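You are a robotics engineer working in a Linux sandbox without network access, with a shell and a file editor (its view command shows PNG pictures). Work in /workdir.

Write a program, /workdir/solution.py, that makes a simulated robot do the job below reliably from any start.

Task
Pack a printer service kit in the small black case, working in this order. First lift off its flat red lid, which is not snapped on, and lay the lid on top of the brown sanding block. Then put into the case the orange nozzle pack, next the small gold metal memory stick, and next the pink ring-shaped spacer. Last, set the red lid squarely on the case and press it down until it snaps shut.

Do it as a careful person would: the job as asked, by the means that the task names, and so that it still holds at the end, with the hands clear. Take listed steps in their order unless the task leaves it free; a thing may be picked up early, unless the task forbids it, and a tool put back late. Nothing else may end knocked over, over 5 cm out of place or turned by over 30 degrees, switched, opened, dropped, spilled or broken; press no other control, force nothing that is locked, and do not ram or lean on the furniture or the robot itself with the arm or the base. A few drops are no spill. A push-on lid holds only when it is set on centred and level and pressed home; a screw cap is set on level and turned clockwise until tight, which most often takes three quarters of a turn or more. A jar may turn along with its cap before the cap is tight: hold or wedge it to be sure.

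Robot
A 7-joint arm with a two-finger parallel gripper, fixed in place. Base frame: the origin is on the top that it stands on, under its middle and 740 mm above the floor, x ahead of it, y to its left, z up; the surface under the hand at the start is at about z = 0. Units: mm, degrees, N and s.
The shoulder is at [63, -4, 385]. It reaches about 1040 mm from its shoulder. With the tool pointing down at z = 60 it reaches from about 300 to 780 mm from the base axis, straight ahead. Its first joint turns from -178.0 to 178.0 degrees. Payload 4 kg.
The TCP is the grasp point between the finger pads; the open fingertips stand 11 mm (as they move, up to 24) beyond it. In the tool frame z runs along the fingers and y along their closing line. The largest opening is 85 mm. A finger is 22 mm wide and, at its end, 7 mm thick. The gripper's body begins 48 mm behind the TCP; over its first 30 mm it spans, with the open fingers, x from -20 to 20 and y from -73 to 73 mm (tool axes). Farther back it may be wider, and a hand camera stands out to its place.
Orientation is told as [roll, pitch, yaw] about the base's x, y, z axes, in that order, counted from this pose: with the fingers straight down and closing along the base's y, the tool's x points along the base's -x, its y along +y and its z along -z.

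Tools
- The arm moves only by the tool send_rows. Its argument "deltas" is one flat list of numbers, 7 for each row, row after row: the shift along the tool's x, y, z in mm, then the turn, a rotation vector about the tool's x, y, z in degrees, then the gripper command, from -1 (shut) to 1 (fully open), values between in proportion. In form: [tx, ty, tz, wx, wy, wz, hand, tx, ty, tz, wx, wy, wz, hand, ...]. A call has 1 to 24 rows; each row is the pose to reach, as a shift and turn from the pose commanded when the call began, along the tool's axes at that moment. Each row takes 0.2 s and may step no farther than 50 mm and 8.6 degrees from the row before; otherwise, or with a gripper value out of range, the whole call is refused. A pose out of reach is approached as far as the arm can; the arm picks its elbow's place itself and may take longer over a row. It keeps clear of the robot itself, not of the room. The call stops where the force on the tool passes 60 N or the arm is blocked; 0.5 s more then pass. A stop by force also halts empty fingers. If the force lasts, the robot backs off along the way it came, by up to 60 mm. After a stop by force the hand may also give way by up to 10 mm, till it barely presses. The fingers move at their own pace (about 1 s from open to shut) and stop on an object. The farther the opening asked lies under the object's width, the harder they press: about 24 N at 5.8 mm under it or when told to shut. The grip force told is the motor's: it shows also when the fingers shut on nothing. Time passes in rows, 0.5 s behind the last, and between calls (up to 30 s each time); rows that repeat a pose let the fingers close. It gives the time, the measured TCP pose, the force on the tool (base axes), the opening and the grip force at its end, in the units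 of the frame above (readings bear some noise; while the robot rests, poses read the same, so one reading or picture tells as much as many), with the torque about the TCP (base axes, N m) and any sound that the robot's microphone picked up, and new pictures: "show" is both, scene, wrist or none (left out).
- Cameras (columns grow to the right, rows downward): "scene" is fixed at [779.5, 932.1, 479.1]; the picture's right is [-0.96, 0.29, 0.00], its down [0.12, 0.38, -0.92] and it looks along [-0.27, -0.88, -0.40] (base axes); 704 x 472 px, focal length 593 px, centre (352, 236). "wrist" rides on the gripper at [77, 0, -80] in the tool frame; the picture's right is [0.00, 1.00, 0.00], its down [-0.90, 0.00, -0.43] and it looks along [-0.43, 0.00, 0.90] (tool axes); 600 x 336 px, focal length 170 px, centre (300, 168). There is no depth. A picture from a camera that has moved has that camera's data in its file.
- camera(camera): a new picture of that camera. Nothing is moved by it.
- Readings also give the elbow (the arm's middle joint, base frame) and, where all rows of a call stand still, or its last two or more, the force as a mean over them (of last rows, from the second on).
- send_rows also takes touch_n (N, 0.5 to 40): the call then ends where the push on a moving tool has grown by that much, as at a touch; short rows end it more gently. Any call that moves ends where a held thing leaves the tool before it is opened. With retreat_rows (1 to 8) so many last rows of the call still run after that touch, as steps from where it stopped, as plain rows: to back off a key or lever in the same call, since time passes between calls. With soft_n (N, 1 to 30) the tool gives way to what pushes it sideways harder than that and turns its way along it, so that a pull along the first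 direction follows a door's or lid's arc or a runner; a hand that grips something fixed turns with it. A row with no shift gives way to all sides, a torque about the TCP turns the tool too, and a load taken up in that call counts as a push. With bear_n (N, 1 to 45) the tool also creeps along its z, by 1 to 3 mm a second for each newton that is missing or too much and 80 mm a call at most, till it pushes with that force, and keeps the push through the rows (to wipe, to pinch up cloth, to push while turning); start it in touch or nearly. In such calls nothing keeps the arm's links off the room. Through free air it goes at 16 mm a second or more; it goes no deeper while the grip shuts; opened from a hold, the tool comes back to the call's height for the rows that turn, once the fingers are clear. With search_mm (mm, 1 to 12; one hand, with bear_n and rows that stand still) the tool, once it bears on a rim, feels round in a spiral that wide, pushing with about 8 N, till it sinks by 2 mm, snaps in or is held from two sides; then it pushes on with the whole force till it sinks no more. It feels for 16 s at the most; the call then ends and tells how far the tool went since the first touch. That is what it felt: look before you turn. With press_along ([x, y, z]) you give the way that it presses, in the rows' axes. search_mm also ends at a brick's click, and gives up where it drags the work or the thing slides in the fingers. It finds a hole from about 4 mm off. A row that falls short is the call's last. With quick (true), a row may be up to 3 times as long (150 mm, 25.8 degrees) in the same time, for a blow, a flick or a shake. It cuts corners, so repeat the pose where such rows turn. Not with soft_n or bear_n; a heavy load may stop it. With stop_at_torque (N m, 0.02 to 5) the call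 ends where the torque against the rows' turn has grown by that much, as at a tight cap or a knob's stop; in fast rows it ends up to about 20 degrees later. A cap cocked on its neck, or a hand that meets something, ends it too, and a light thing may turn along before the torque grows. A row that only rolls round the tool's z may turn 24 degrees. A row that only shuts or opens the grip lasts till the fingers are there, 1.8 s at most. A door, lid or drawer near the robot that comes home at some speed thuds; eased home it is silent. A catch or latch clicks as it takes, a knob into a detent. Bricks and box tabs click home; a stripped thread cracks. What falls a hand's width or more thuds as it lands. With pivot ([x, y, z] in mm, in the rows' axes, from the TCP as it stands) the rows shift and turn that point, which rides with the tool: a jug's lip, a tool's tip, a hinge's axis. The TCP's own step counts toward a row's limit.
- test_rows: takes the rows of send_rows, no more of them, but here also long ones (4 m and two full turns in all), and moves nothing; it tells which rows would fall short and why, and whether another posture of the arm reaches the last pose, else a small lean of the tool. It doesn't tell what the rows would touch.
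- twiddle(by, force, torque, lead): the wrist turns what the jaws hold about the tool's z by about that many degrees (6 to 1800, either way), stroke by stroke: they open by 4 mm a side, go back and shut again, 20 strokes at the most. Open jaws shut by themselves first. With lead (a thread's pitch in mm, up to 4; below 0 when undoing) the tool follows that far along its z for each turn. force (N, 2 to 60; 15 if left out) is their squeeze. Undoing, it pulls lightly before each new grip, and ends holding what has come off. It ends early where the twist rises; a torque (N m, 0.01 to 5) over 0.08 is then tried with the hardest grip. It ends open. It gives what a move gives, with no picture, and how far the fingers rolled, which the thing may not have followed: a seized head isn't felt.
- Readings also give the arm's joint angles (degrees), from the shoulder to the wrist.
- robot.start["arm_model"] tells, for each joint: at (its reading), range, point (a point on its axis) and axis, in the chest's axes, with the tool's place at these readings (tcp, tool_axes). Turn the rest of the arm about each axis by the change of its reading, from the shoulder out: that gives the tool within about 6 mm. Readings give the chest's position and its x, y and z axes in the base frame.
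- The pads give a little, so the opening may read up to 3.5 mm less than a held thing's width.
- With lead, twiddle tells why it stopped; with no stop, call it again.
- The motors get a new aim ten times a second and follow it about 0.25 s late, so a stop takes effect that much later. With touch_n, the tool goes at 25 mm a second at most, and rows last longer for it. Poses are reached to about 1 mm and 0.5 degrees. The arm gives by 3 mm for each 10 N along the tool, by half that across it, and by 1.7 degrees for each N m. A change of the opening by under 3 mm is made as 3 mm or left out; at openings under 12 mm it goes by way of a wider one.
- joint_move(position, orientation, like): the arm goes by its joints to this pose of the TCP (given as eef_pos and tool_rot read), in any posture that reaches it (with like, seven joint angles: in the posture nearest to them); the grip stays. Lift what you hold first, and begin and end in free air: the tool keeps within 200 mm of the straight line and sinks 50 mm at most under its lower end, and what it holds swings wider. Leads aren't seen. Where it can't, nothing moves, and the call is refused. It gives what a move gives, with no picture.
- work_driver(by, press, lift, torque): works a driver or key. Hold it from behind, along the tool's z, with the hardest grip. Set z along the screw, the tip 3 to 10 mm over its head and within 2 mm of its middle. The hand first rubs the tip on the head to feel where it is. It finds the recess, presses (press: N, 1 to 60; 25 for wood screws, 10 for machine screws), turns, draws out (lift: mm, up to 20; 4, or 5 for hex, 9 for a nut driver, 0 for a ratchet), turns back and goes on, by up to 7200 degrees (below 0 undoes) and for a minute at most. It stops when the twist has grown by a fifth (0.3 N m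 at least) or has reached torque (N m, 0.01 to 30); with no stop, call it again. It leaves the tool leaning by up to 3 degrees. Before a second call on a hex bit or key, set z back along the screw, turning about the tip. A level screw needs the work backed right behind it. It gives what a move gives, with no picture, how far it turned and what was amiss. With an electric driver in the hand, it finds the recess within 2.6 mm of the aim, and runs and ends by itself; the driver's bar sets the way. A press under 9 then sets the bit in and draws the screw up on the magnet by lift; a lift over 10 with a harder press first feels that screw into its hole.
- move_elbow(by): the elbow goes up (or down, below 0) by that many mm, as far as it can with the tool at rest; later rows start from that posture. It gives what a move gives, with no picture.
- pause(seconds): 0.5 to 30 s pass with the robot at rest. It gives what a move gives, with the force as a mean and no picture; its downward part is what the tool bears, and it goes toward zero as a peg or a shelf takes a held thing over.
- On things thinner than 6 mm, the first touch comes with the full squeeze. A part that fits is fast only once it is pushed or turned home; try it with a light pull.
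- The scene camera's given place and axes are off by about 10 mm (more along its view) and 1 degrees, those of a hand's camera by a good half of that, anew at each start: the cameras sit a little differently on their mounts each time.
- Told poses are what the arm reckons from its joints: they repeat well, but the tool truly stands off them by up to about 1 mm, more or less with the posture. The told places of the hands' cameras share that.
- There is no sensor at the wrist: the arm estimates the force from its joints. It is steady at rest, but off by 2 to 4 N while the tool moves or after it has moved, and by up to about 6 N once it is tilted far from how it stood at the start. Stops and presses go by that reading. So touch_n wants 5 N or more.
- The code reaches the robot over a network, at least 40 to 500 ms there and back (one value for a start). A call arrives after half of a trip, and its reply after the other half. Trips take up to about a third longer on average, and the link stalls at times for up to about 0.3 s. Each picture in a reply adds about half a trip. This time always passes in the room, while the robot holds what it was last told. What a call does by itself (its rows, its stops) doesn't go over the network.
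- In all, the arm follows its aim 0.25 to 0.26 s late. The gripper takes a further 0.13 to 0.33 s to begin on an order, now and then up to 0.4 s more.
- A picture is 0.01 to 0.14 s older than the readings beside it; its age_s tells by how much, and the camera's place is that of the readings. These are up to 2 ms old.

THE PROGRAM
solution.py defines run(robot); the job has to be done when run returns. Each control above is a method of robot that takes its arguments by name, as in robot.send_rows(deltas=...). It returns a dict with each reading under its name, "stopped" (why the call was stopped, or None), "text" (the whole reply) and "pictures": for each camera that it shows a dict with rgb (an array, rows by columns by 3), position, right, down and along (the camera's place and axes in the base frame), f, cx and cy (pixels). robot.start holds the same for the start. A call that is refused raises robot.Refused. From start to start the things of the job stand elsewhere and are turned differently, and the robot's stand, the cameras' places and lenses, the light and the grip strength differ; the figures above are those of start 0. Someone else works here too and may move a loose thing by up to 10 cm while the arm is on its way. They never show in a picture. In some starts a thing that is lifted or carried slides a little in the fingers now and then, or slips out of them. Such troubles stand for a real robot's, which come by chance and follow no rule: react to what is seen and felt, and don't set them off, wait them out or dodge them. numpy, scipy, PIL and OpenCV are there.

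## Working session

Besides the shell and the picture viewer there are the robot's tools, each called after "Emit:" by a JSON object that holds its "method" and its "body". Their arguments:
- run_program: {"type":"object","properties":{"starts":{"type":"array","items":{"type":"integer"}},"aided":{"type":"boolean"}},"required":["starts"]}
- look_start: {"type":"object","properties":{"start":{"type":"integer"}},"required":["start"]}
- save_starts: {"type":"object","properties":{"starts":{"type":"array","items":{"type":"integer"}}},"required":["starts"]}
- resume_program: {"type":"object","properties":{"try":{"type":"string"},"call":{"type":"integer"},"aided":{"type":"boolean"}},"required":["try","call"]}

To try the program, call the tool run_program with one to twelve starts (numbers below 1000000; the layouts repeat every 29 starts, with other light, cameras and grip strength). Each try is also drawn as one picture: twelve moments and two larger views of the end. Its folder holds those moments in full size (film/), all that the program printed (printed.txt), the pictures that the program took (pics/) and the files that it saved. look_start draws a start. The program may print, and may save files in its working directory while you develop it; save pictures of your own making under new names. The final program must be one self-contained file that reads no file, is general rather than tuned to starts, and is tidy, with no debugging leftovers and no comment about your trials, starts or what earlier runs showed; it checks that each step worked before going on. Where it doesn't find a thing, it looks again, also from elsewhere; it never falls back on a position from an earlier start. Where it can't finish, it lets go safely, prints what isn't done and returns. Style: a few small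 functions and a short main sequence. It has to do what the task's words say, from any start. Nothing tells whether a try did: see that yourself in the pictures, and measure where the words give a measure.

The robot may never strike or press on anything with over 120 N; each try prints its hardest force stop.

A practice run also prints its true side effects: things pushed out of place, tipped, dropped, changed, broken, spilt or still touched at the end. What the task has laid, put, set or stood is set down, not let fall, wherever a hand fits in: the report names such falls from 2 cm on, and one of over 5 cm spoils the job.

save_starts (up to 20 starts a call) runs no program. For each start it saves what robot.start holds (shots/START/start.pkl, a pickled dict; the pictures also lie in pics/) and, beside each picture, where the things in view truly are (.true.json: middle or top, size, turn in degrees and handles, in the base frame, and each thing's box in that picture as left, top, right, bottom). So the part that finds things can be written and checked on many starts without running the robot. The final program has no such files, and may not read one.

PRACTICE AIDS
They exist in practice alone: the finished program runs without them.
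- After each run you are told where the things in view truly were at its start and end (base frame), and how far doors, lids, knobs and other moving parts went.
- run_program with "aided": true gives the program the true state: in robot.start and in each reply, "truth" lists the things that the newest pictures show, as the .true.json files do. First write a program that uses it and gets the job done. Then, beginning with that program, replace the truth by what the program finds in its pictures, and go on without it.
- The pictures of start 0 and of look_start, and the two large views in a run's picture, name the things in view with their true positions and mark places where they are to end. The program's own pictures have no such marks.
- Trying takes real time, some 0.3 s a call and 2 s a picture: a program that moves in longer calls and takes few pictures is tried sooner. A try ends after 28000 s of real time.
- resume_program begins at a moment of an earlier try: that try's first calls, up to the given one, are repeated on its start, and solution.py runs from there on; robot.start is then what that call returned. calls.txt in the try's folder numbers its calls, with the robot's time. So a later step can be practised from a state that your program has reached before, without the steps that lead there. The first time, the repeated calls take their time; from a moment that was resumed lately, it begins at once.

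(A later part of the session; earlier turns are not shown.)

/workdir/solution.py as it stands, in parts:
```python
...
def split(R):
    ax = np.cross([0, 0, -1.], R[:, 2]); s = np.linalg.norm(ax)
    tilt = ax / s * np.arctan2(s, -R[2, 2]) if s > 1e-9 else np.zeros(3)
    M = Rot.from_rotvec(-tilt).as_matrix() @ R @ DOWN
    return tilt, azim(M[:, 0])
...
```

```bash
cd /workdir && mkdir -p src && cat > src/a_head.py <<'E'
"""Pack the printer service kit in the black case and snap its red lid shut.

Poses are 4x4 matrices in the base frame (mm). A thing's pose is that of its middle, with x along
its length. Things are found by fitting their known shapes to the hand camera's pictures.
"""
from dataclasses import dataclass
from itertools import product

import cv2
import numpy as np
from numpy.linalg import inv, norm
from scipy.optimize import least_squares
from scipy.spatial.transform import Rotation

SIZE = {"lid": (112, 62, 12), "case": (110, 60, 60), "block": (110, 62, 30),
        "pack": (80, 40, 18), "stick": (50, 16, 6), "spacer": (22, 22, 20)}
WALL, FLOOR, RIM = 3, 4, 60     # of the case
PACK_PITCH = 52                 # the fingers don't fit in beside the pack, so it goes in nose first
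CLEAR = 78                      # hand and load travel above this height
TOUCH = 6                       # N
OPEN = 85
CORNERS = np.array(list(product((-0.5, 0.5), repeat=3)))


class Retry(Exception):
    """A step went wrong and has to be begun anew."""


class GiveUp(Exception):
    """The job can't be finished."""


# ---------------------------------------------------------------- geometry

def shift(x=0.0, y=0.0, z=0.0):
    pose = np.eye(4)
    pose[:3, 3] = x, y, z
    return pose


def turn(x=0.0, y=0.0, z=0.0):
    """The turn by a rotation vector in degrees."""
    pose = np.eye(4)
    pose[:3, :3] = cv2.Rodrigues(np.radians([x, y, z]))[0]
    return pose


def apply(pose, points):
    return points @ pose[:3, :3].T + pose[:3, 3]


def wrap(angle, period=360):
    return (angle + period / 2) % period - period / 2


def bearing(vector):
    return np.degrees(np.arctan2(vector[1], vector[0]))


def rotation_vector(pose):
    return Rotation.from_matrix(pose[:3, :3]).as_rotvec(degrees=True)


def apart(a, b):
    """Distance and angle between two poses."""
    return norm(a[:3, 3] - b[:3, 3]), norm(rotation_vector(inv(a) @ b))


def lowest(pose, size):
    return pose[2, 3] - np.abs(pose[2, :3]) @ size / 2


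def box(x, y, z):
    """A box, as pose and size, from its spans along the axes."""
    spans = np.array([x, y, z], float)
    return shift(*spans.mean(1)), np.abs(spans[:, 1] - spans[:, 0])


def moved(pose, boxes):
    return [(pose @ place, size) for place, size in boxes]


def gap(boxes, others):
    """Least room between two sets of boxes, by separating axes; negative if they overlap."""
    (a, size_a), (b, size_b) = (map(np.array, zip(*group)) for group in (boxes, others))
    axes_a, axes_b = np.broadcast_arrays(a[:, None, :3, :3].swapaxes(2, 3), b[None, :, :3, :3].swapaxes(2, 3))
    crossed = np.cross(axes_a[:, :, :, None], axes_b[:, :, None]).reshape(len(a), len(b), 9, 3)
    axes = np.concatenate([axes_a, axes_b, crossed / np.maximum(norm(crossed, axis=3, keepdims=True), 1e-6)], 2)
    between = np.abs(np.einsum("abki,abi->abk", axes, a[:, None, :3, 3] - b[None, :, :3, 3]))
    half_a = np.einsum("abkj,aj->abk", np.abs(axes @ axes_a.swapaxes(2, 3)), size_a / 2)
    half_b = np.einsum("abkj,bj->abk", np.abs(axes @ axes_b.swapaxes(2, 3)), size_b / 2)
    room = np.where(norm(axes, axis=3) > 0.5, between - half_a - half_b, -np.inf)
    return room.max(2).min()


# ---------------------------------------------------------------- the arm

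def pointing_down(heading=0.0, lean=0.0):
    """Tool turn with the camera on the side of heading and the fingertips leaning that way."""
    return turn(z=heading) @ turn(y=-lean) @ turn(x=180)


def fingertip(opening):
    """How far the fingertips stand beyond the TCP; they swing on 57.5 mm links."""
    return np.sqrt(57.5 ** 2 - (opening / 2 - 5.5) ** 2) - 33


def hand_boxes(opening):
    """The hand in the tool frame: fingertips, fingers, knuckles, links, palm and camera."""
    tip, half = fingertip(opening), opening / 2
    fingers = [box((-11, 11), (side * half, side * (half + thick)), (tip - end, tip - start))
               for thick, start, end in ((7, 0, 6.5), (13.5, 6.5, 39)) for side in (-1, 1)]
    links = 62 + opening / 7
    return fingers + [box((-20, 20), (-half - 32, half + 32), (tip - 66, tip - 39)),
                      box((-20, 20), (-links, links), (-100, tip - 66)),
                      box((-58, 42), (-42, 42), (-300, -72)),
                      box((40, 100), (-20, 20), (-150, -68))]


def twist(tool):
    """The tool's heading counted from straight outward, and its tilt as a rotation vector."""
    axis = np.cross((0, 0, -1), tool[:3, 2])
    tilt = axis / max(norm(axis), 1e-9) * np.degrees(np.arctan2(norm(axis), -tool[2, 2]))
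    return wrap(bearing((turn(*-tilt) @ tool)[:, 0]) - bearing(tool[:, 3])), tilt


def strain(tool):
    """How awkward a tool pose is for the arm; infinite if it is out of reach."""
    wrist = apply(tool, np.array([0, 0, -310]))
    stretch = np.hypot(norm(wrist[:2]) - 60, wrist[2] - 385)
    roll = abs(twist(tool)[0])
    if not 250 < stretch < 722 or roll > 150:
        return np.inf
    return max(0, stretch - 690, 275 - stretch) / 10 + roll / 200 + max(0, roll - 100) / 15


def sweep(start, goal, step, swing):
    """Poses from start to goal round the base, with the wrist kept off its end stop."""
    def numbers(tool):
        roll, tilt = twist(tool)
        return np.array([norm(tool[:2, 3]), bearing(tool[:, 3]), tool[2, 3], roll, *tilt])

    first, change = numbers(start), numbers(goal) - numbers(start)
    change[1] = wrap(change[1])
    length = norm([change[0], np.radians(change[1]) * (first[0] + max(change[0], 0)), change[2]])
    count = max(1, int(np.ceil(max(length / step, (abs(change[1] + change[3]) + norm(change[4:])) / swing))))
    poses = []
    for radius, angle, z, roll, *tilt in first + np.outer(np.arange(1, count + 1) / count, change):
        place = apply(turn(z=angle), np.array([radius, 0, z]))
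        poses.append(shift(*place) @ turn(*tilt) @ pointing_down(angle + roll))
    return poses


class Arm:
    """Moves to poses in the base frame and keeps the newest readings."""

    def __init__(self, robot):
        self.robot = robot
        self.asked = OPEN       # the opening last asked for
        self.load = None        # name of the held thing and its pose in the tool frame
        self.snapped = False
        self.note(robot.start)

    def note(self, reply):
        self.reply = reply
        self.opening = reply["grip_width"]
        self.tool = shift(*reply["eef_pos"])
        self.tool[:3, :3] = Rotation.from_euler("xyz", reply["tool_rot"], degrees=True).as_matrix() * (-1, 1, -1)
        self.snapped |= "snap" in str(reply.get("heard", ""))
        return reply

    def rows(self, poses):
        steps = [inv(self.tool) @ pose for pose in poses]
        return [float(v) for step in steps for v in (*step[:3, 3], *rotation_vector(step), 2 * self.asked / OPEN - 1)]

    def follow(self, poses, **options):
        """Go through the poses; True if something stopped the tool."""
        for first in range(0, len(poses), 22):
            self.note(self.robot.send_rows(deltas=self.rows(poses[first:first + 22]), **options))
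            if self.reply["stopped"]:
                return True
        return False

    def move(self, goal, step=30, **options):
        return self.follow(sweep(self.tool, goal, step, 7), **options)

    def feel(self, goal):
        """Move gently; True if the tool touched something on the way."""
        return self.move(goal, step=4, touch_n=TOUCH)

    def grip(self, opening):
        self.asked = opening
        self.follow([self.tool] * 2)

    def boxes(self):
        """Hand and load in the tool frame."""
        return hand_boxes(self.opening) + ([(self.load[1], SIZE[self.load[0]])] if self.load else [])

    def headroom(self, tool):
        return min(lowest(*part) for part in moved(tool, self.boxes())) - CLEAR

    def above(self, tool):
        """The pose straight over this one in which hand and load clear everything on the bench."""
        return shift(z=max(0, -self.headroom(tool))) @ tool

    def route(self, goal, start=None):
        start = self.tool if start is None else start
        top = self.above(start)
        rise = sweep(start, top, 25, 7) if top[2, 3] > start[2, 3] + 1 else []
        return rise + [self.above(pose) for pose in sweep(top, self.above(goal), 32, 7)]

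    def can_reach(self, poses):
        poses = poses[::-1][::len(poses) // 24 + 1][::-1]
        return "would fall short" not in self.robot.test_rows(deltas=self.rows(poses))

    def travel(self, goal):
        """Go over the things on the bench to the pose above goal."""
        if self.follow(self.route(goal)):
            raise Retry("stopped on the way")
        distance, angle = apart(self.tool, self.above(goal))
        if distance > 8 or angle > 4:
            raise Retry("a pose was out of reach")

    def straighten(self, height=260):
        """Point down at that height with the elbow up and the wrist in the middle of its range."""
        angle = bearing(self.tool[:, 3])
        place = apply(turn(z=angle), np.array([np.clip(norm(self.tool[:2, 3]), 400, 600), 0, height]))
        self.move(shift(z=max(0, 200 - self.tool[2, 3])) @ self.tool)
        self.note(self.robot.joint_move(position=place.tolist(), orientation=[0, 0, float(wrap(angle + 180))],
                                        like=[float(angle), 30, 0, 85, 0, 65, 0]))
E
cat > src/c_plan.py <<'E'


# ---------------------------------------------------------------- choosing grips and places

@dataclass
class Grip:
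    thing: np.ndarray       # the thing's pose, its axes named to suit the grip
    tool: np.ndarray
    width: float            # between the fingers when they hold it
    opening: float          # to come down with
    cost: float


def grip_at(thing, tip, heading, lean, width, play, cost):
    """The grip with the middle of the closed fingertips at tip, in the thing's frame."""
    tool = thing @ shift(*tip) @ pointing_down(heading, lean) @ shift(z=-fingertip(width))
    return Grip(thing, tool, width, min(OPEN, width + 2 * play), cost + abs(lean) / 25 + (10 - play) / 6)


def either_way(pose):
    return [pose, pose @ turn(z=180)]


def plain_grips(name, pose, headings, leans, offsets=(0,), depth=None):
    """Grips from above with the fingertips' lower corners that deep under the thing's top."""
    length, width, height = SIZE[name]
    depth = height - 1 if depth is None else depth
    for heading, lean, offset, play in product(headings, leans, offsets, (10, 4)):
        lengthwise = heading % 180 == 90 and length > width
        if not (lengthwise and offset):
            slope = np.radians(lean)
            tip = apply(turn(z=heading), np.array([offset + 8 * np.sin(slope), 0, 0]))
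            tip[2] = height / 2 - depth + 11 * abs(np.sin(slope))
            yield grip_at(pose, tip, heading, lean, length if lengthwise else width, play,
                          2 * lengthwise + abs(offset) / 15)


def lid_grips(bench, lid):
    on_case = abs(lid[2, 3] - RIM - 7) < 4     # the case is narrower than its lid, so the fingers can go deeper
    return plain_grips("lid", lid, (0, 180), (0, -8, 8, -16, 16, 28), (0, -20, 20), 17 if on_case else 11)


def pack_grips(bench, pack):
    """Grips on the tail end that leave the fingertips just over the rim when the nose is on the floor."""
    length, width, height = SIZE["pack"]
    pitch = np.radians(PACK_PITCH)
    for pose, lean, heading, play in product(either_way(pack), (50, 42, 34, 26, 18, 10, 0), (0, 180), (10, 4)):
        slope = np.radians(lean)
        up = 2.5 + 22 * np.sin(slope)           # the fingertips' front corner, from the pack's underside
        back = (RIM + 1.5 - FLOOR - up * np.cos(pitch)) / np.sin(pitch)
        tip = length / 2 - back - 11 * np.cos(slope), 0, up - 11 * np.sin(slope) - height / 2
        grip = grip_at(pose, tip, heading, -lean if heading else lean, width, play, 0)
        grip.cost += abs(lean - 42) / 12 - lean / 25
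        yield grip


def stick_grips(bench, stick):
    return plain_grips("stick", stick, (0, 90, 180, 270), (0, -15, 15, -26, 26), (0, -10, 10))


def spacer_grips(bench, spacer):
    upright = shift(*spacer[:3, 3])
    return (grip for yaw in range(0, 360, 20)
            for grip in plain_grips("spacer", upright @ turn(z=yaw), (0,), (0, -12, 12, 24, 36), depth=13))


def resting(name, pose, z):
    return shift(z=z - lowest(pose, SIZE[name])) @ pose


def on_block(bench):
    block = bench.poses["block"]
    for x, y, yaw in product((0, -12, 12), (0, -7, 7, -14, 14), (0, 90, 180, 270)):
        yield resting("lid", block @ shift(x, y) @ turn(z=yaw), SIZE["block"][2]), np.hypot(x, y) / 5 + yaw % 180 / 90


def on_case(bench):
    return ((resting("lid", case, RIM + 1), 0) for case in either_way(bench.poses["case"]))


def on_case_floor(bench):
    """The pack nose down, its nose so far forward that it has room to settle flat."""
    pitch = np.radians(PACK_PITCH)
    length, _, height = SIZE["pack"]
    x = SIZE["case"][0] / 2 - WALL - 4 - (length * np.cos(pitch) + height * np.sin(pitch)) / 2
    return ((resting("pack", case @ shift(x) @ turn(y=PACK_PITCH), FLOOR), 0) for case in either_way(bench.poses["case"]))


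def on_pack(bench, name):
    """Places on the pack's top: the stick on one half, the spacer on the other."""
    case = bench.poses["case"]
    middle = (inv(case) @ bench.poses["pack"])[0, 3]
    sides = (-1, 1) if name == "stick" else (-np.sign((inv(case) @ bench.poses["stick"])[0, 3] - middle),)
    for side, (out, cost), y, yaw in product(sides, ((20, 0), (16, 0.5), (24, 0.5), (8, 2), (2, 3)), (0, -5, 5), (0, 90, 180, 270)):
        if name == "spacer" or yaw % 180 == 0:
            pose = case @ shift(middle + side * out, y) @ turn(z=yaw)
            yield resting(name, pose, FLOOR + SIZE["pack"][2]), cost + abs(y) / 5


def obstacles(bench, *others):
    """Boxes for the known things, but for those named; the case is its four walls."""
    boxes = [(pose, SIZE[name]) for name, pose in bench.poses.items() if name not in others + ("case",)]
    x, y, z = np.array(SIZE["case"]) / 2
    walls = [box((side * x, side * (x - WALL)), (-y, y), (-z, z)) for side in (-1, 1)]
    walls += [box((-x, x), (side * y, side * (y - WALL)), (-z, z)) for side in (-1, 1)]
    return boxes + moved(bench.poses["case"], walls)


def crowding(boxes, others, wanted):
    """Cost of having less room than wanted."""
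    room = gap(boxes, others)
    return max(0, wanted - room) / 2 + (30 - 5 * room if room < 0 else 0)


def pick_cost(bench, name, grip):
    cost = grip.cost + strain(grip.tool) + strain(shift(z=CLEAR) @ grip.tool)
    if cost == np.inf:
        return cost
    hand = moved(grip.tool, hand_boxes(grip.opening))
    if min(lowest(*part) for part in hand[4:]) < 15:
        return np.inf
    support = [other for other in bench.poses if bench.carries(other, name)]
    return cost + crowding(hand, obstacles(bench, name, *support), 6) + bench.clutter(hand)


def best_place(bench, name, places, held, width):
    """Cost, tool pose and thing's pose for the best way to set down what is held so."""
    hand, best = hand_boxes(width + 5), (np.inf, None, None)
    for place, cost in sorted(places, key=lambda option: option[1]):
        if cost >= best[0]:
            break
        level = place @ inv(held)
        options = [(level, cost)]
        if name in ("stick", "spacer"):         # these may be set down on an edge, with the tool upright
            tilt = twist(level)[1]
            thing = resting(name, shift(*place[:3, 3]) @ turn(*-tilt) @ shift(*-place[:3, 3]) @ place, lowest(place, SIZE[name]))
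            options.append((thing @ inv(held), cost + 0.2 + norm(tilt) / 10))
        for tool, total in options:
            total += strain(tool) + strain(shift(z=50) @ tool)
            if total < best[0]:
                thing, parts = tool @ held, moved(tool, hand)
                beside = obstacles(bench, name, "pack", "block") if name != "lid" else obstacles(bench, name, "block")
                if name == "lid" and place[2, 3] > RIM:
                    beside = obstacles(bench, name)[:-4]
                elif name == "pack":
                    parts = parts[2:]
                total += crowding(parts, beside, 4) + crowding([(thing, SIZE[name])], beside, 3)
                if total < best[0]:
                    best = total, tool, thing
    return best


def best_grips(bench, name, grips, places):
    """The grips that allow both taking the thing and setting it down, best first."""
    places, ranked, known = list(places), [], {}
    for cost, grip in sorted(((pick_cost(bench, name, grip), grip) for grip in grips), key=lambda option: option[0]):
        if cost == np.inf or (len(ranked) > 5 and cost > sorted(total for total, _ in ranked)[5]):
            break
        held = inv(grip.tool) @ grip.thing
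        key = held.round(1).tobytes()
        if key not in known:
            known[key] = best_place(bench, name, places, held, grip.width)[0]
        ranked.append((cost + known[key], grip))
    return [(cost, grip) for cost, grip in sorted(ranked, key=lambda option: option[0])[:6] if cost < np.inf]
E
cat > dev/plan_test.py <<'E'
import json,time,sys
exec(open('src/a_head.py').read()+open('src/c_plan.py').read())
NAMES={'fuse case lid':'lid','fuse case':'case','sanding block':'block','nozzle pack':'pack','metal memory stick':'stick','pink printed spacer':'spacer'}
class B:
    def carries(s,other,name):
        d=(inv(s.poses[other])@s.poses[name])[:3,3]
        return other!=name and abs(d[0])<SIZE[other][0]/2 and abs(d[1])<SIZE[other][1]/2 and d[2]>0
    def clutter(s,h): return 0
for s in range(29):
    b=B(); b.poses={}
    for t in json.load(open(f'shots/{s}/pics/000_scene.true.json'))['things']:
        if t['name'] in NAMES: b.poses[NAMES[t['name']]]=shift(*t['centre'])@turn(z=t['yaw'])
    o=[];t0=time.time()
    for name,g,pl in (('lid',lid_grips,on_block),('pack',pack_grips,on_case_floor),('stick',stick_grips,lambda b:on_pack(b,'stick')),('spacer',spacer_grips,lambda b:on_pack(b,'spacer')),('lid',lid_grips,on_case)):
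        r=best_grips(b,name,g(b,b.poses[name]),pl(b))
        if not r: o.append(name+' NONE'); b.poses[name]=resting(name,b.poses['case'],4); continue
        c,gr=r[0]; held=inv(gr.tool)@gr.thing
        c2,tool,th=best_place(b,name,pl(b),held,gr.width)
        o.append(f"{name} {c-c2:.0f}+{c2:.0f} w{gr.width}/{gr.opening} r{twist(gr.tool)[0]:.0f} l{norm(twist(gr.tool)[1]):.0f}>{norm(twist(tool)[1]):.0f}")
        b.poses[name]=th if name!='pack' else resting(name,b.poses['case'],4)
    print(s,' | '.join(o),f'{time.time()-t0:.0f}s')
E
python3 dev/plan_test.py
```

```text
0 lid 1+1 w62/82 r80 l0>0 | pack 0+1 w40/60 r20 l42>10 | stick 1+2 w16/36 r81 l0>0 | spacer 1+1 w22/42 r7 l12>12 | lid 1+1 w62/82 r-65 l0>0 2s
1 lid 1+1 w62/82 r-89 l0>0 | pack 0+1 w40/60 r-43 l42>10 | stick 0+2 w16/36 r-35 l0>0 | spacer 0+1 w22/42 r5 l0>0 | lid 1+1 w62/82 r-72 l0>0 1s
2 lid 0+0 w62/82 r-28 l0>0 | pack 0+0 w40/60 r-45 l42>10 | stick 0+1 w16/36 r-43 l0>0 | spacer 0+2 w22/42 r5 l0>0 | lid 0+0 w62/82 r21 l0>0 1s
3 lid 1+1 w62/82 r-68 l16>16 | pack 0+1 w40/60 r42 l42>10 | stick 0+2 w16/36 r-44 l0>0 | spacer 0+2 w22/42 r-9 l0>0 | lid 1+1 w62/82 r-68 l16>16 2s
4 lid 1+0 w62/82 r62 l0>0 | pack 2+1 w40/60 r-89 l34>18 | stick 3+4 w16/36 r-88 l26>0 | spacer 0+2 w22/42 r5 l0>0 | lid 0+1 w62/82 r-3 l0>0 1s
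5 lid 0+1 w62/82 r-33 l0>0 | pack 0+0 w40/60 r-2 l42>10 | stick 4+3 w50/70 r33 l0>0 | spacer 2+8 w22/42 r33 l36>0 | lid 1+0 w62/82 r62 l0>0 3s
6 lid 0+0 w62/82 r-39 l0>0 | pack 0+0 w40/60 r12 l42>10 | stick 0+1 w16/36 r-34 l0>0 | spacer 0+2 w22/42 r-2 l12>12 | lid 0+0 w62/82 r31 l0>0 1s
7 lid 1+1 w62/82 r-52 l0>0 | pack NONE | stick 0+1 w16/36 r-26 l0>0 | spacer 0+2 w22/42 r5 l0>0 | lid 1+1 w62/82 r-68 l0>0 1s
8 lid 1+0 w62/82 r74 l16>16 | pack 1+1 w40/60 r10 l26>26 | stick 1+2 w16/36 r81 l0>0 | spacer 0+1 w22/42 r1 l0>0 | lid 1+1 w62/82 r13 l16>16 2s
9 lid 1+0 w62/82 r71 l0>0 | pack 1+1 w40/60 r-70 l42>10 | stick 0+2 w16/36 r42 l0>0 | spacer 1+2 w22/42 r73 l0>0 | lid 0+1 w62/82 r31 l0>0 1s
10 lid 0+1 w62/82 r18 l0>0 | pack 0+0 w40/60 r-38 l42>10 | stick 1+1 w16/36 r-81 l0>0 | spacer 0+2 w22/42 r42 l0>0 | lid 1+0 w62/82 r-87 l0>0 2s
11 lid 0+0 w62/82 r37 l0>0 | pack 1+0 w40/60 r62 l42>10 | stick 1+1 w16/36 r-83 l0>0 | spacer 0+2 w22/42 r-8 l0>0 | lid 0+0 w62/82 r3 l0>0 2s
12 lid 1+1 w62/82 r-29 l8>8 | pack 0+0 w40/60 r-32 l42>10 | stick 0+1 w16/36 r30 l0>0 | spacer 0+2 w22/42 r-21 l0>0 | lid 0+0 w62/82 r5 l8>8 1s
13 lid 1+0 w62/82 r89 l0>0 | pack 1+1 w40/60 r-61 l42>10 | stick 1+2 w16/36 r-66 l0>0 | spacer 0+1 w22/42 r10 l0>0 | lid 0+1 w62/82 r29 l0>0 1s
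14 lid 0+1 w62/82 r-47 l0>0 | pack 1+0 w40/60 r71 l42>10 | stick 0+1 w16/36 r14 l0>0 | spacer 0+2 w22/42 r-3 l0>0 | lid 1+0 w62/82 r77 l0>0 1s
15 lid 0+0 w62/82 r-32 l0>0 | pack 2+0 w40/60 r9 l18>34 | stick 1+1 w16/36 r-84 l0>0 | spacer 0+2 w22/42 r1 l0>0 | lid 0+0 w62/82 r-22 l0>0 2s
16 lid 0+1 w62/82 r-38 l0>0 | pack 1+0 w40/60 r53 l42>10 | stick 1+1 w16/36 r71 l0>0 | spacer 0+2 w22/42 r-6 l0>0 | lid 1+0 w62/82 r-82 l0>0 2s
17 lid 0+1 w62/82 r11 l0>0 | pack 1+0 w40/60 r-0 l34>18 | stick 0+1 w16/36 r19 l0>0 | spacer 0+2 w22/42 r10 l0>0 | lid 1+0 w62/82 r83 l0>0 1s
18 lid 0+1 w62/82 r40 l0>0 | pack 0+0 w40/60 r-26 l42>10 | stick 0+1 w16/36 r21 l0>0 | spacer 0+2 w22/42 r-6 l0>0 | lid 1+0 w62/82 r80 l0>0 1s
19 lid 1+1 w62/82 r62 l0>0 | pack 0+1 w40/60 r-15 l42>10 | stick 0+2 w16/36 r-22 l0>0 | spacer 0+2 w22/42 r-2 l0>0 | lid 1+1 w62/82 r-79 l0>0 1s
20 lid 0+0 w62/82 r-16 l0>0 | pack 1+0 w40/60 r-3 l34>18 | stick 1+1 w16/36 r77 l0>0 | spacer 0+2 w22/42 r-3 l0>0 | lid 1+0 w62/70 r-15 l0>0 2s
21 lid 0+1 w62/82 r-39 l0>0 | pack 0+0 w40/60 r37 l42>10 | stick 0+1 w16/36 r-22 l0>0 | spacer 0+2 w22/42 r9 l0>0 | lid 1+0 w62/82 r-89 l0>0 2s
22 lid 1+0 w62/82 r11 l16>16 | pack 1+0 w40/60 r64 l42>10 | stick 1+2 w16/36 r-49 l15>0 | spacer 1+2 w22/42 r27 l12>0 | lid 1+0 w62/82 r-11 l16>16 1s
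23 lid 0+1 w62/82 r-33 l0>0 | pack 0+0 w40/60 r24 l42>10 | stick 2+3 w16/36 r-67 l15>0 | spacer 0+32 w22/42 r3 l0>0 | lid 1+0 w62/82 r73 l0>0 3s
24 lid 0+2 w62/82 r-41 l0>0 | pack 2+0 w40/60 r-57 l26>26 | stick 1+1 w16/36 r51 l0>0 | spacer 1+2 w22/42 r2 l12>12 | lid 2+0 w62/70 r-36 l0>0 1s
25 lid 1+1 w62/82 r-39 l16>16 | pack 1+0 w40/60 r-81 l42>10 | stick 0+1 w16/36 r7 l0>0 | spacer 0+2 w22/42 r10 l0>0 | lid 1+0 w62/82 r21 l16>16 1s
26 lid 1+0 w62/82 r71 l0>0 | pack 0+1 w40/60 r16 l42>10 | stick 1+2 w16/36 r51 l0>0 | spacer 0+2 w22/42 r9 l0>0 | lid 0+1 w62/82 r43 l0>0 1s
27 lid 0+1 w62/82 r-40 l0>0 | pack 1+0 w40/60 r69 l34>18 | stick 1+1 w16/36 r-85 l0>0 | spacer 0+2 w22/42 r4 l0>0 | lid 1+0 w62/82 r62 l0>0 2s
28 lid 1+0 w62/82 r-70 l0>0 | pack 0+1 w40/60 r-37 l42>10 | stick 0+2 w16/36 r-38 l0>0 | spacer 0+2 w22/42 r6 l0>0 | lid 0+1 w62/82 r17 l0>0 1s
```

```bash
cd /workdir && cat > src/d_job.py <<'E'


# ---------------------------------------------------------------- taking and setting down

def pick(arm, bench, name, grips, places):
    """Take the thing with a grip that also lets it be set down on one of the places."""
    for _ in range(4):
        before = bench.poses[name]
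        ranked = best_grips(bench, name, grips(bench, before), places(bench))
        grip = next((grip for _, grip in ranked if arm.can_reach(arm.route(grip.tool) + [grip.tool])), None)
        if grip is None:
            return False
        arm.asked = grip.opening
        arm.travel(shift(z=50) @ grip.tool)
        change = bench.locate(name) @ inv(before)
        distance, angle = apart(change @ grip.tool, grip.tool)
        if distance < 12 and angle < 10:
            break
    else:
        raise Retry(f"the {name} doesn't stay put")
    goal = change @ grip.tool
    arm.move(shift(z=arm.tool[2, 3] - goal[2, 3]) @ goal)
    if arm.feel(goal) and arm.tool[2, 3] > goal[2, 3] + 3:
        raise Retry(f"the fingers met something over the {name}")
    if apart(arm.tool, goal)[0] > 0.7:
        arm.feel(goal)
    held = inv(arm.tool) @ change @ grip.thing
    arm.grip(0)
    if abs(arm.opening - grip.width) > 4:
        raise Retry(f"the fingers missed the {name}")
    arm.load = name, shift(y=-held[1, 3]) @ held
    if arm.move(arm.above(shift(z=12) @ arm.tool), step=20):
        raise Retry(f"the {name} didn't come up")
    return True


def set_down(arm, bench, support, places):
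    """Set the held thing down on or in its support, and let go only once it is felt to rest."""
    name = arm.load[0]
    for _ in range(4):
        _, goal, _ = best_place(bench, name, places(bench), arm.load[1], arm.opening)
        if goal is None:
            raise Retry(f"the {name} can't be set down as it is held")
        side = np.sign((inv(goal) @ arm.tool)[1, 3])
        arm.travel(goal @ shift(y=100 * side))
        bench.check_load()
        bench.locate(support)
        _, goal, _ = best_place(bench, name, places(bench), arm.load[1], arm.opening)
        arm.travel(goal)
        bench.check_load()
        bench.locate(support)
        _, better, _ = best_place(bench, name, places(bench), arm.load[1], arm.opening)
        if better is not None and apart(better, goal)[0] < 10:
            break
    goal = better
    arm.move(arm.above(goal))
    touched = arm.feel(shift(z=-6) @ goal)
    print('  down', name, (arm.tool[:3, 3] - goal[:3, 3]).round(1), touched)
    if not touched or arm.tool[2, 3] > goal[2, 3] + 8 or arm.opening < 3:
        raise Retry(f"the {name} didn't come to rest where it should")
    bench.poses[name], arm.load = arm.tool @ arm.load[1], None
    arm.grip(arm.opening + 6)
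    arm.move(arm.above(shift(z=50) @ arm.tool), step=15)


def carry(arm, bench, name, grips, support, places):
    for attempt in range(5):
        try:
            if not arm.load and not pick(arm, bench, name, grips, places):
                raise GiveUp(f"no grip for the {name}")
            set_down(arm, bench, support, places)
            bench.locate(name)
            return
        except Retry as trouble:
            print('RETRY', trouble, arm.reply['stopped'], arm.reply['time'], arm.reply.get('heard'), arm.opening)
            if arm.opening < 3 or not arm.load:
                arm.load = None
                arm.grip(min(OPEN, arm.opening + 8))
            arm.move(arm.above(shift(z=20) @ arm.tool), step=15)
            if not arm.load:
                arm.asked = OPEN
                arm.move(shift(z=60) @ arm.tool)
                bench.locate(name)
                print('  now', bench.truth.get(name))
    raise GiveUp(name)


def press_lid(arm, bench):
    lid = bench.poses["lid"]
    top = shift(*lid[:2, 3], RIM + 13 + fingertip(0)) @ pointing_down(bearing(lid[:, 3]) + wrap(bearing(lid[:, 0]) - bearing(lid[:, 3]), 180))
    arm.asked = 0
    arm.travel(shift(z=15) @ top)
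    arm.grip(0)
    arm.feel(shift(z=-4) @ top)
    for force in (15, 22, 30, 40):
        arm.follow([arm.tool] * 6, bear_n=force)
        print('  press', force, arm.reply['ft_force'], arm.reply['eef_pos'], arm.opening, arm.reply.get('heard'), arm.reply['stopped'])
        if arm.snapped:
            break
    arm.move(shift(z=100) @ arm.tool)


def run(robot):
    arm = Arm(robot)
    bench = Bench(arm)
    bench.survey()
    carry(arm, bench, "lid", lid_grips, "block", on_block)
    carry(arm, bench, "pack", pack_grips, "case", on_case_floor)
    carry(arm, bench, "stick", stick_grips, "case", lambda bench: on_pack(bench, "stick"))
    carry(arm, bench, "spacer", spacer_grips, "case", lambda bench: on_pack(bench, "spacer"))
    carry(arm, bench, "lid", lid_grips, "case", on_case)
    press_lid(arm, bench)
    bench.locate("lid")
E
cat > dev/aided.py <<'E'

import pickle, traceback
NAMES={'fuse case lid':'lid','fuse case':'case','sanding block':'block','nozzle pack':'pack','metal memory stick':'stick','pink printed spacer':'spacer'}
LOG=[]
class Guard:
    def __init__(s, robot, budget):
        s.robot, s.budget, s.start, s.Refused = robot, budget, robot.start, robot.Refused
    def __getattr__(s, name):
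        def call(**kw):
            s.budget -= 1
            if s.budget < 0: raise SystemError('call budget')
            r = getattr(s.robot, name)(**kw)
            if r.get('heard'): print('  heard', r['heard'], r.get('time'))
            if name == 'test_rows' and 'would fall short' in r: print('  test', r['text'][:150])
            elif 'out of reach' in r['text']: print('  reach', r['text'].split('out of reach')[1][:150], r['joint angles'])
            return r
        return call
class Bench:
    def __init__(s, arm):
        s.arm, s.poses, s.truth = arm, {}, {}
        s.read(arm.robot.start, 'start')
    def read(s, r, tag):
        s.seen = {NAMES[t['name']]: t for t in r['truth'] if t['name'] in NAMES}
        s.truth.update(s.seen)
        for n, t in s.seen.items():
            if n not in s.poses: s.poses[n] = shift(*t['centre']) @ turn(z=t.get('yaw', 0))
        LOG.append(dict(tag=tag, pic=r['pictures']['wrist'], scene=r['pictures'].get('scene'), tool=s.arm.tool.copy(), opening=s.arm.opening, load=s.arm.load, seen=dict(s.seen), truth=dict(s.truth), joints=s.arm.reply['joint angles']))
        s.at = s.arm.reply['time']
    def look(s, tag):
        if s.at != s.arm.reply['time']:
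            s.arm.follow([s.arm.tool], show='wrist'); s.read(s.arm.reply, tag)
    def carries(s, other, name):
        d = (inv(s.poses[other]) @ s.poses[name])[:3, 3]
        return other != name and abs(d[0]) < SIZE[other][0] / 2 and abs(d[1]) < SIZE[other][1] / 2 and d[2] > 0
    def clutter(s, hand): return 0
    def locate(s, name):
        s.look(name); t = s.truth[name]; old = s.poses[name]; y0 = bearing(old[:, 0])
        new = shift(*t['centre']) @ turn(z=y0 if name == 'spacer' else y0 + wrap(t.get('yaw', 0) - y0, 180))
        if apart(new, old)[0] > 5 and name != 'pack' or t.get('tilt', 1) > 3: print('  moved', name, old[:3, 3].round(), t, s.arm.reply['time'])
        s.poses[name] = new
        return new
    def check_load(s):
        name, held = s.arm.load; s.look('held ' + name)
        if s.arm.opening < 3: raise Retry('lost')
        c = apply(inv(s.arm.tool), np.array(s.truth[name]['centre'])); d = c - held[:3, 3]
        if name in s.seen:
            if norm(d) > 1.5: print('  slid', name, d.round(1), s.truth[name].get('tilt'), s.arm.reply['time'])
            s.arm.load = name, shift(*d) @ held
    def survey(s):
        arm = s.arm; arm.straighten(); s.look('survey'); c = s.poses['lid'][:3, 3]; a = bearing(c)
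        for roll, z, back in ((0, 260, -20), (100, 180, 0), (-100, 180, 0)):
            arm.travel(shift(c[0], c[1], z) @ pointing_down(a + roll, 25 * (roll == 0)) @ shift(back)); s.look('survey')
_run = run
def run(robot):
    try: _run(Guard(robot, 260))
    except Exception: print(traceback.format_exc()[-600:])
    finally: pickle.dump(LOG, open('log.pkl', 'wb'))
E
cat src/a_head.py src/c_plan.py src/d_job.py dev/aided.py > solution.py; python3 -c "import solution"
```

```text
(no output)
```

Emit:
{"method": "run_program", "body": {"starts": [25], "aided": true}}

```text
start 25: the program ran to its end; ended at 216 s after 107 calls; force stops 0; side effects: none; picture: runs/007_start25/film.png
truly, at the start (base frame, mm): fuse case lid middle [124.0, -451.0, 67.0], turned 66.0 degrees; sanding block middle [4.0, -253.0, 15.0], turned -158.0 degrees; nozzle pack middle [271.0, -537.0, 9.0], turned 40.0 degrees; fuse case middle [124.0, -451.0, 30.0], turned 66.0 degrees; metal memory stick middle [307.0, -342.0, 3.0], turned -41.0 degrees; pink printed spacer middle [455.0, -542.0, 10.0], turned -103.0 degrees; sponge middle [150.0, -200.0, 16.0]; stuck first layer middle [140.0, -700.0, 9.0], turned 90.0 degrees; spare build plate middle [140.0, -700.0, 3.0], turned 90.0 degrees
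truly, at the end (base frame, mm): fuse case lid middle [125.0, -452.0, 67.0], turned 66.0 degrees; sanding block middle [4.0, -253.0, 15.0], turned -158.0 degrees; fuse case middle [125.0, -452.0, 30.0], turned 66.0 degrees; steel tweezers middle [-30.0, -384.0, 4.0], turned 76.0 degrees; tweezer leaf middle [-36.0, -387.0, 4.0], turned to -0.0 degrees (shut 0.0, open 4.0); pink printed cube middle [-38.0, -538.0, 13.0], turned 26.0 degrees; grey printed bracket middle [-102.0, -440.0, 18.0], turned -122.0 degrees; blue printed gear middle [-100.0, -535.0, 10.0], turned -11.0 degrees; sponge middle [150.0, -200.0, 16.0]; green printed cube middle [-15.0, -660.0, 13.0], turned 127.0 degrees; stuck first layer middle [140.0, -700.0, 9.0], turned 90.0 degrees; blue printed hook middle [-73.0, -601.0, 8.0], turned 164.0 degrees; spare build plate middle [140.0, -700.0, 3.0], turned 90.0 degrees; ruler middle [35.0, -700.0, 2.0], turned 90.0 degrees; cross screwdriver middle [-170.0, -430.0, 15.0], turned 92.0 degrees; wire brush middle [-118.0, -250.0, 20.0], turned 91.0 degrees
truly, parts that move: tweezer leaf turns from 0 (shut) to 4 (open) degrees: -0 at the start, -0 to -0 on the way, -0 at the end
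  down lid [ 0.5 -0.3  5.3] True
  moved lid [   5. -253.   41.] {'name': 'fuse case lid', 'centre': [5.0, -253.0, 36.0], 'size': [112.0, 62.0, 12.0], 'yaw': 113.0, 'tilt': 0, 'foot_top_z': [30.0, 42.0]} 58.7
RETRY the fingers missed the pack None 73.7 None 0.0
  now {'name': 'nozzle pack', 'centre': [285.0, -606.0, 9.0], 'size': [80.0, 40.0, 18.0], 'yaw': 39.0, 'tilt': 0, 'foot_top_z': [0.0, 18.0]}
  down pack [0.3 0.3 0.5] True
  down stick [ 0.1 -0.2 -0.2] True
  down spacer [-0.4  0.1 -0.2] True
  down lid [-0.5 -0.   0.6] True
  heard snap 210.6
  press 15 [0.3, 1.6, 13.4] [125.1, -451.7, 97.0] 0.0 None None
```

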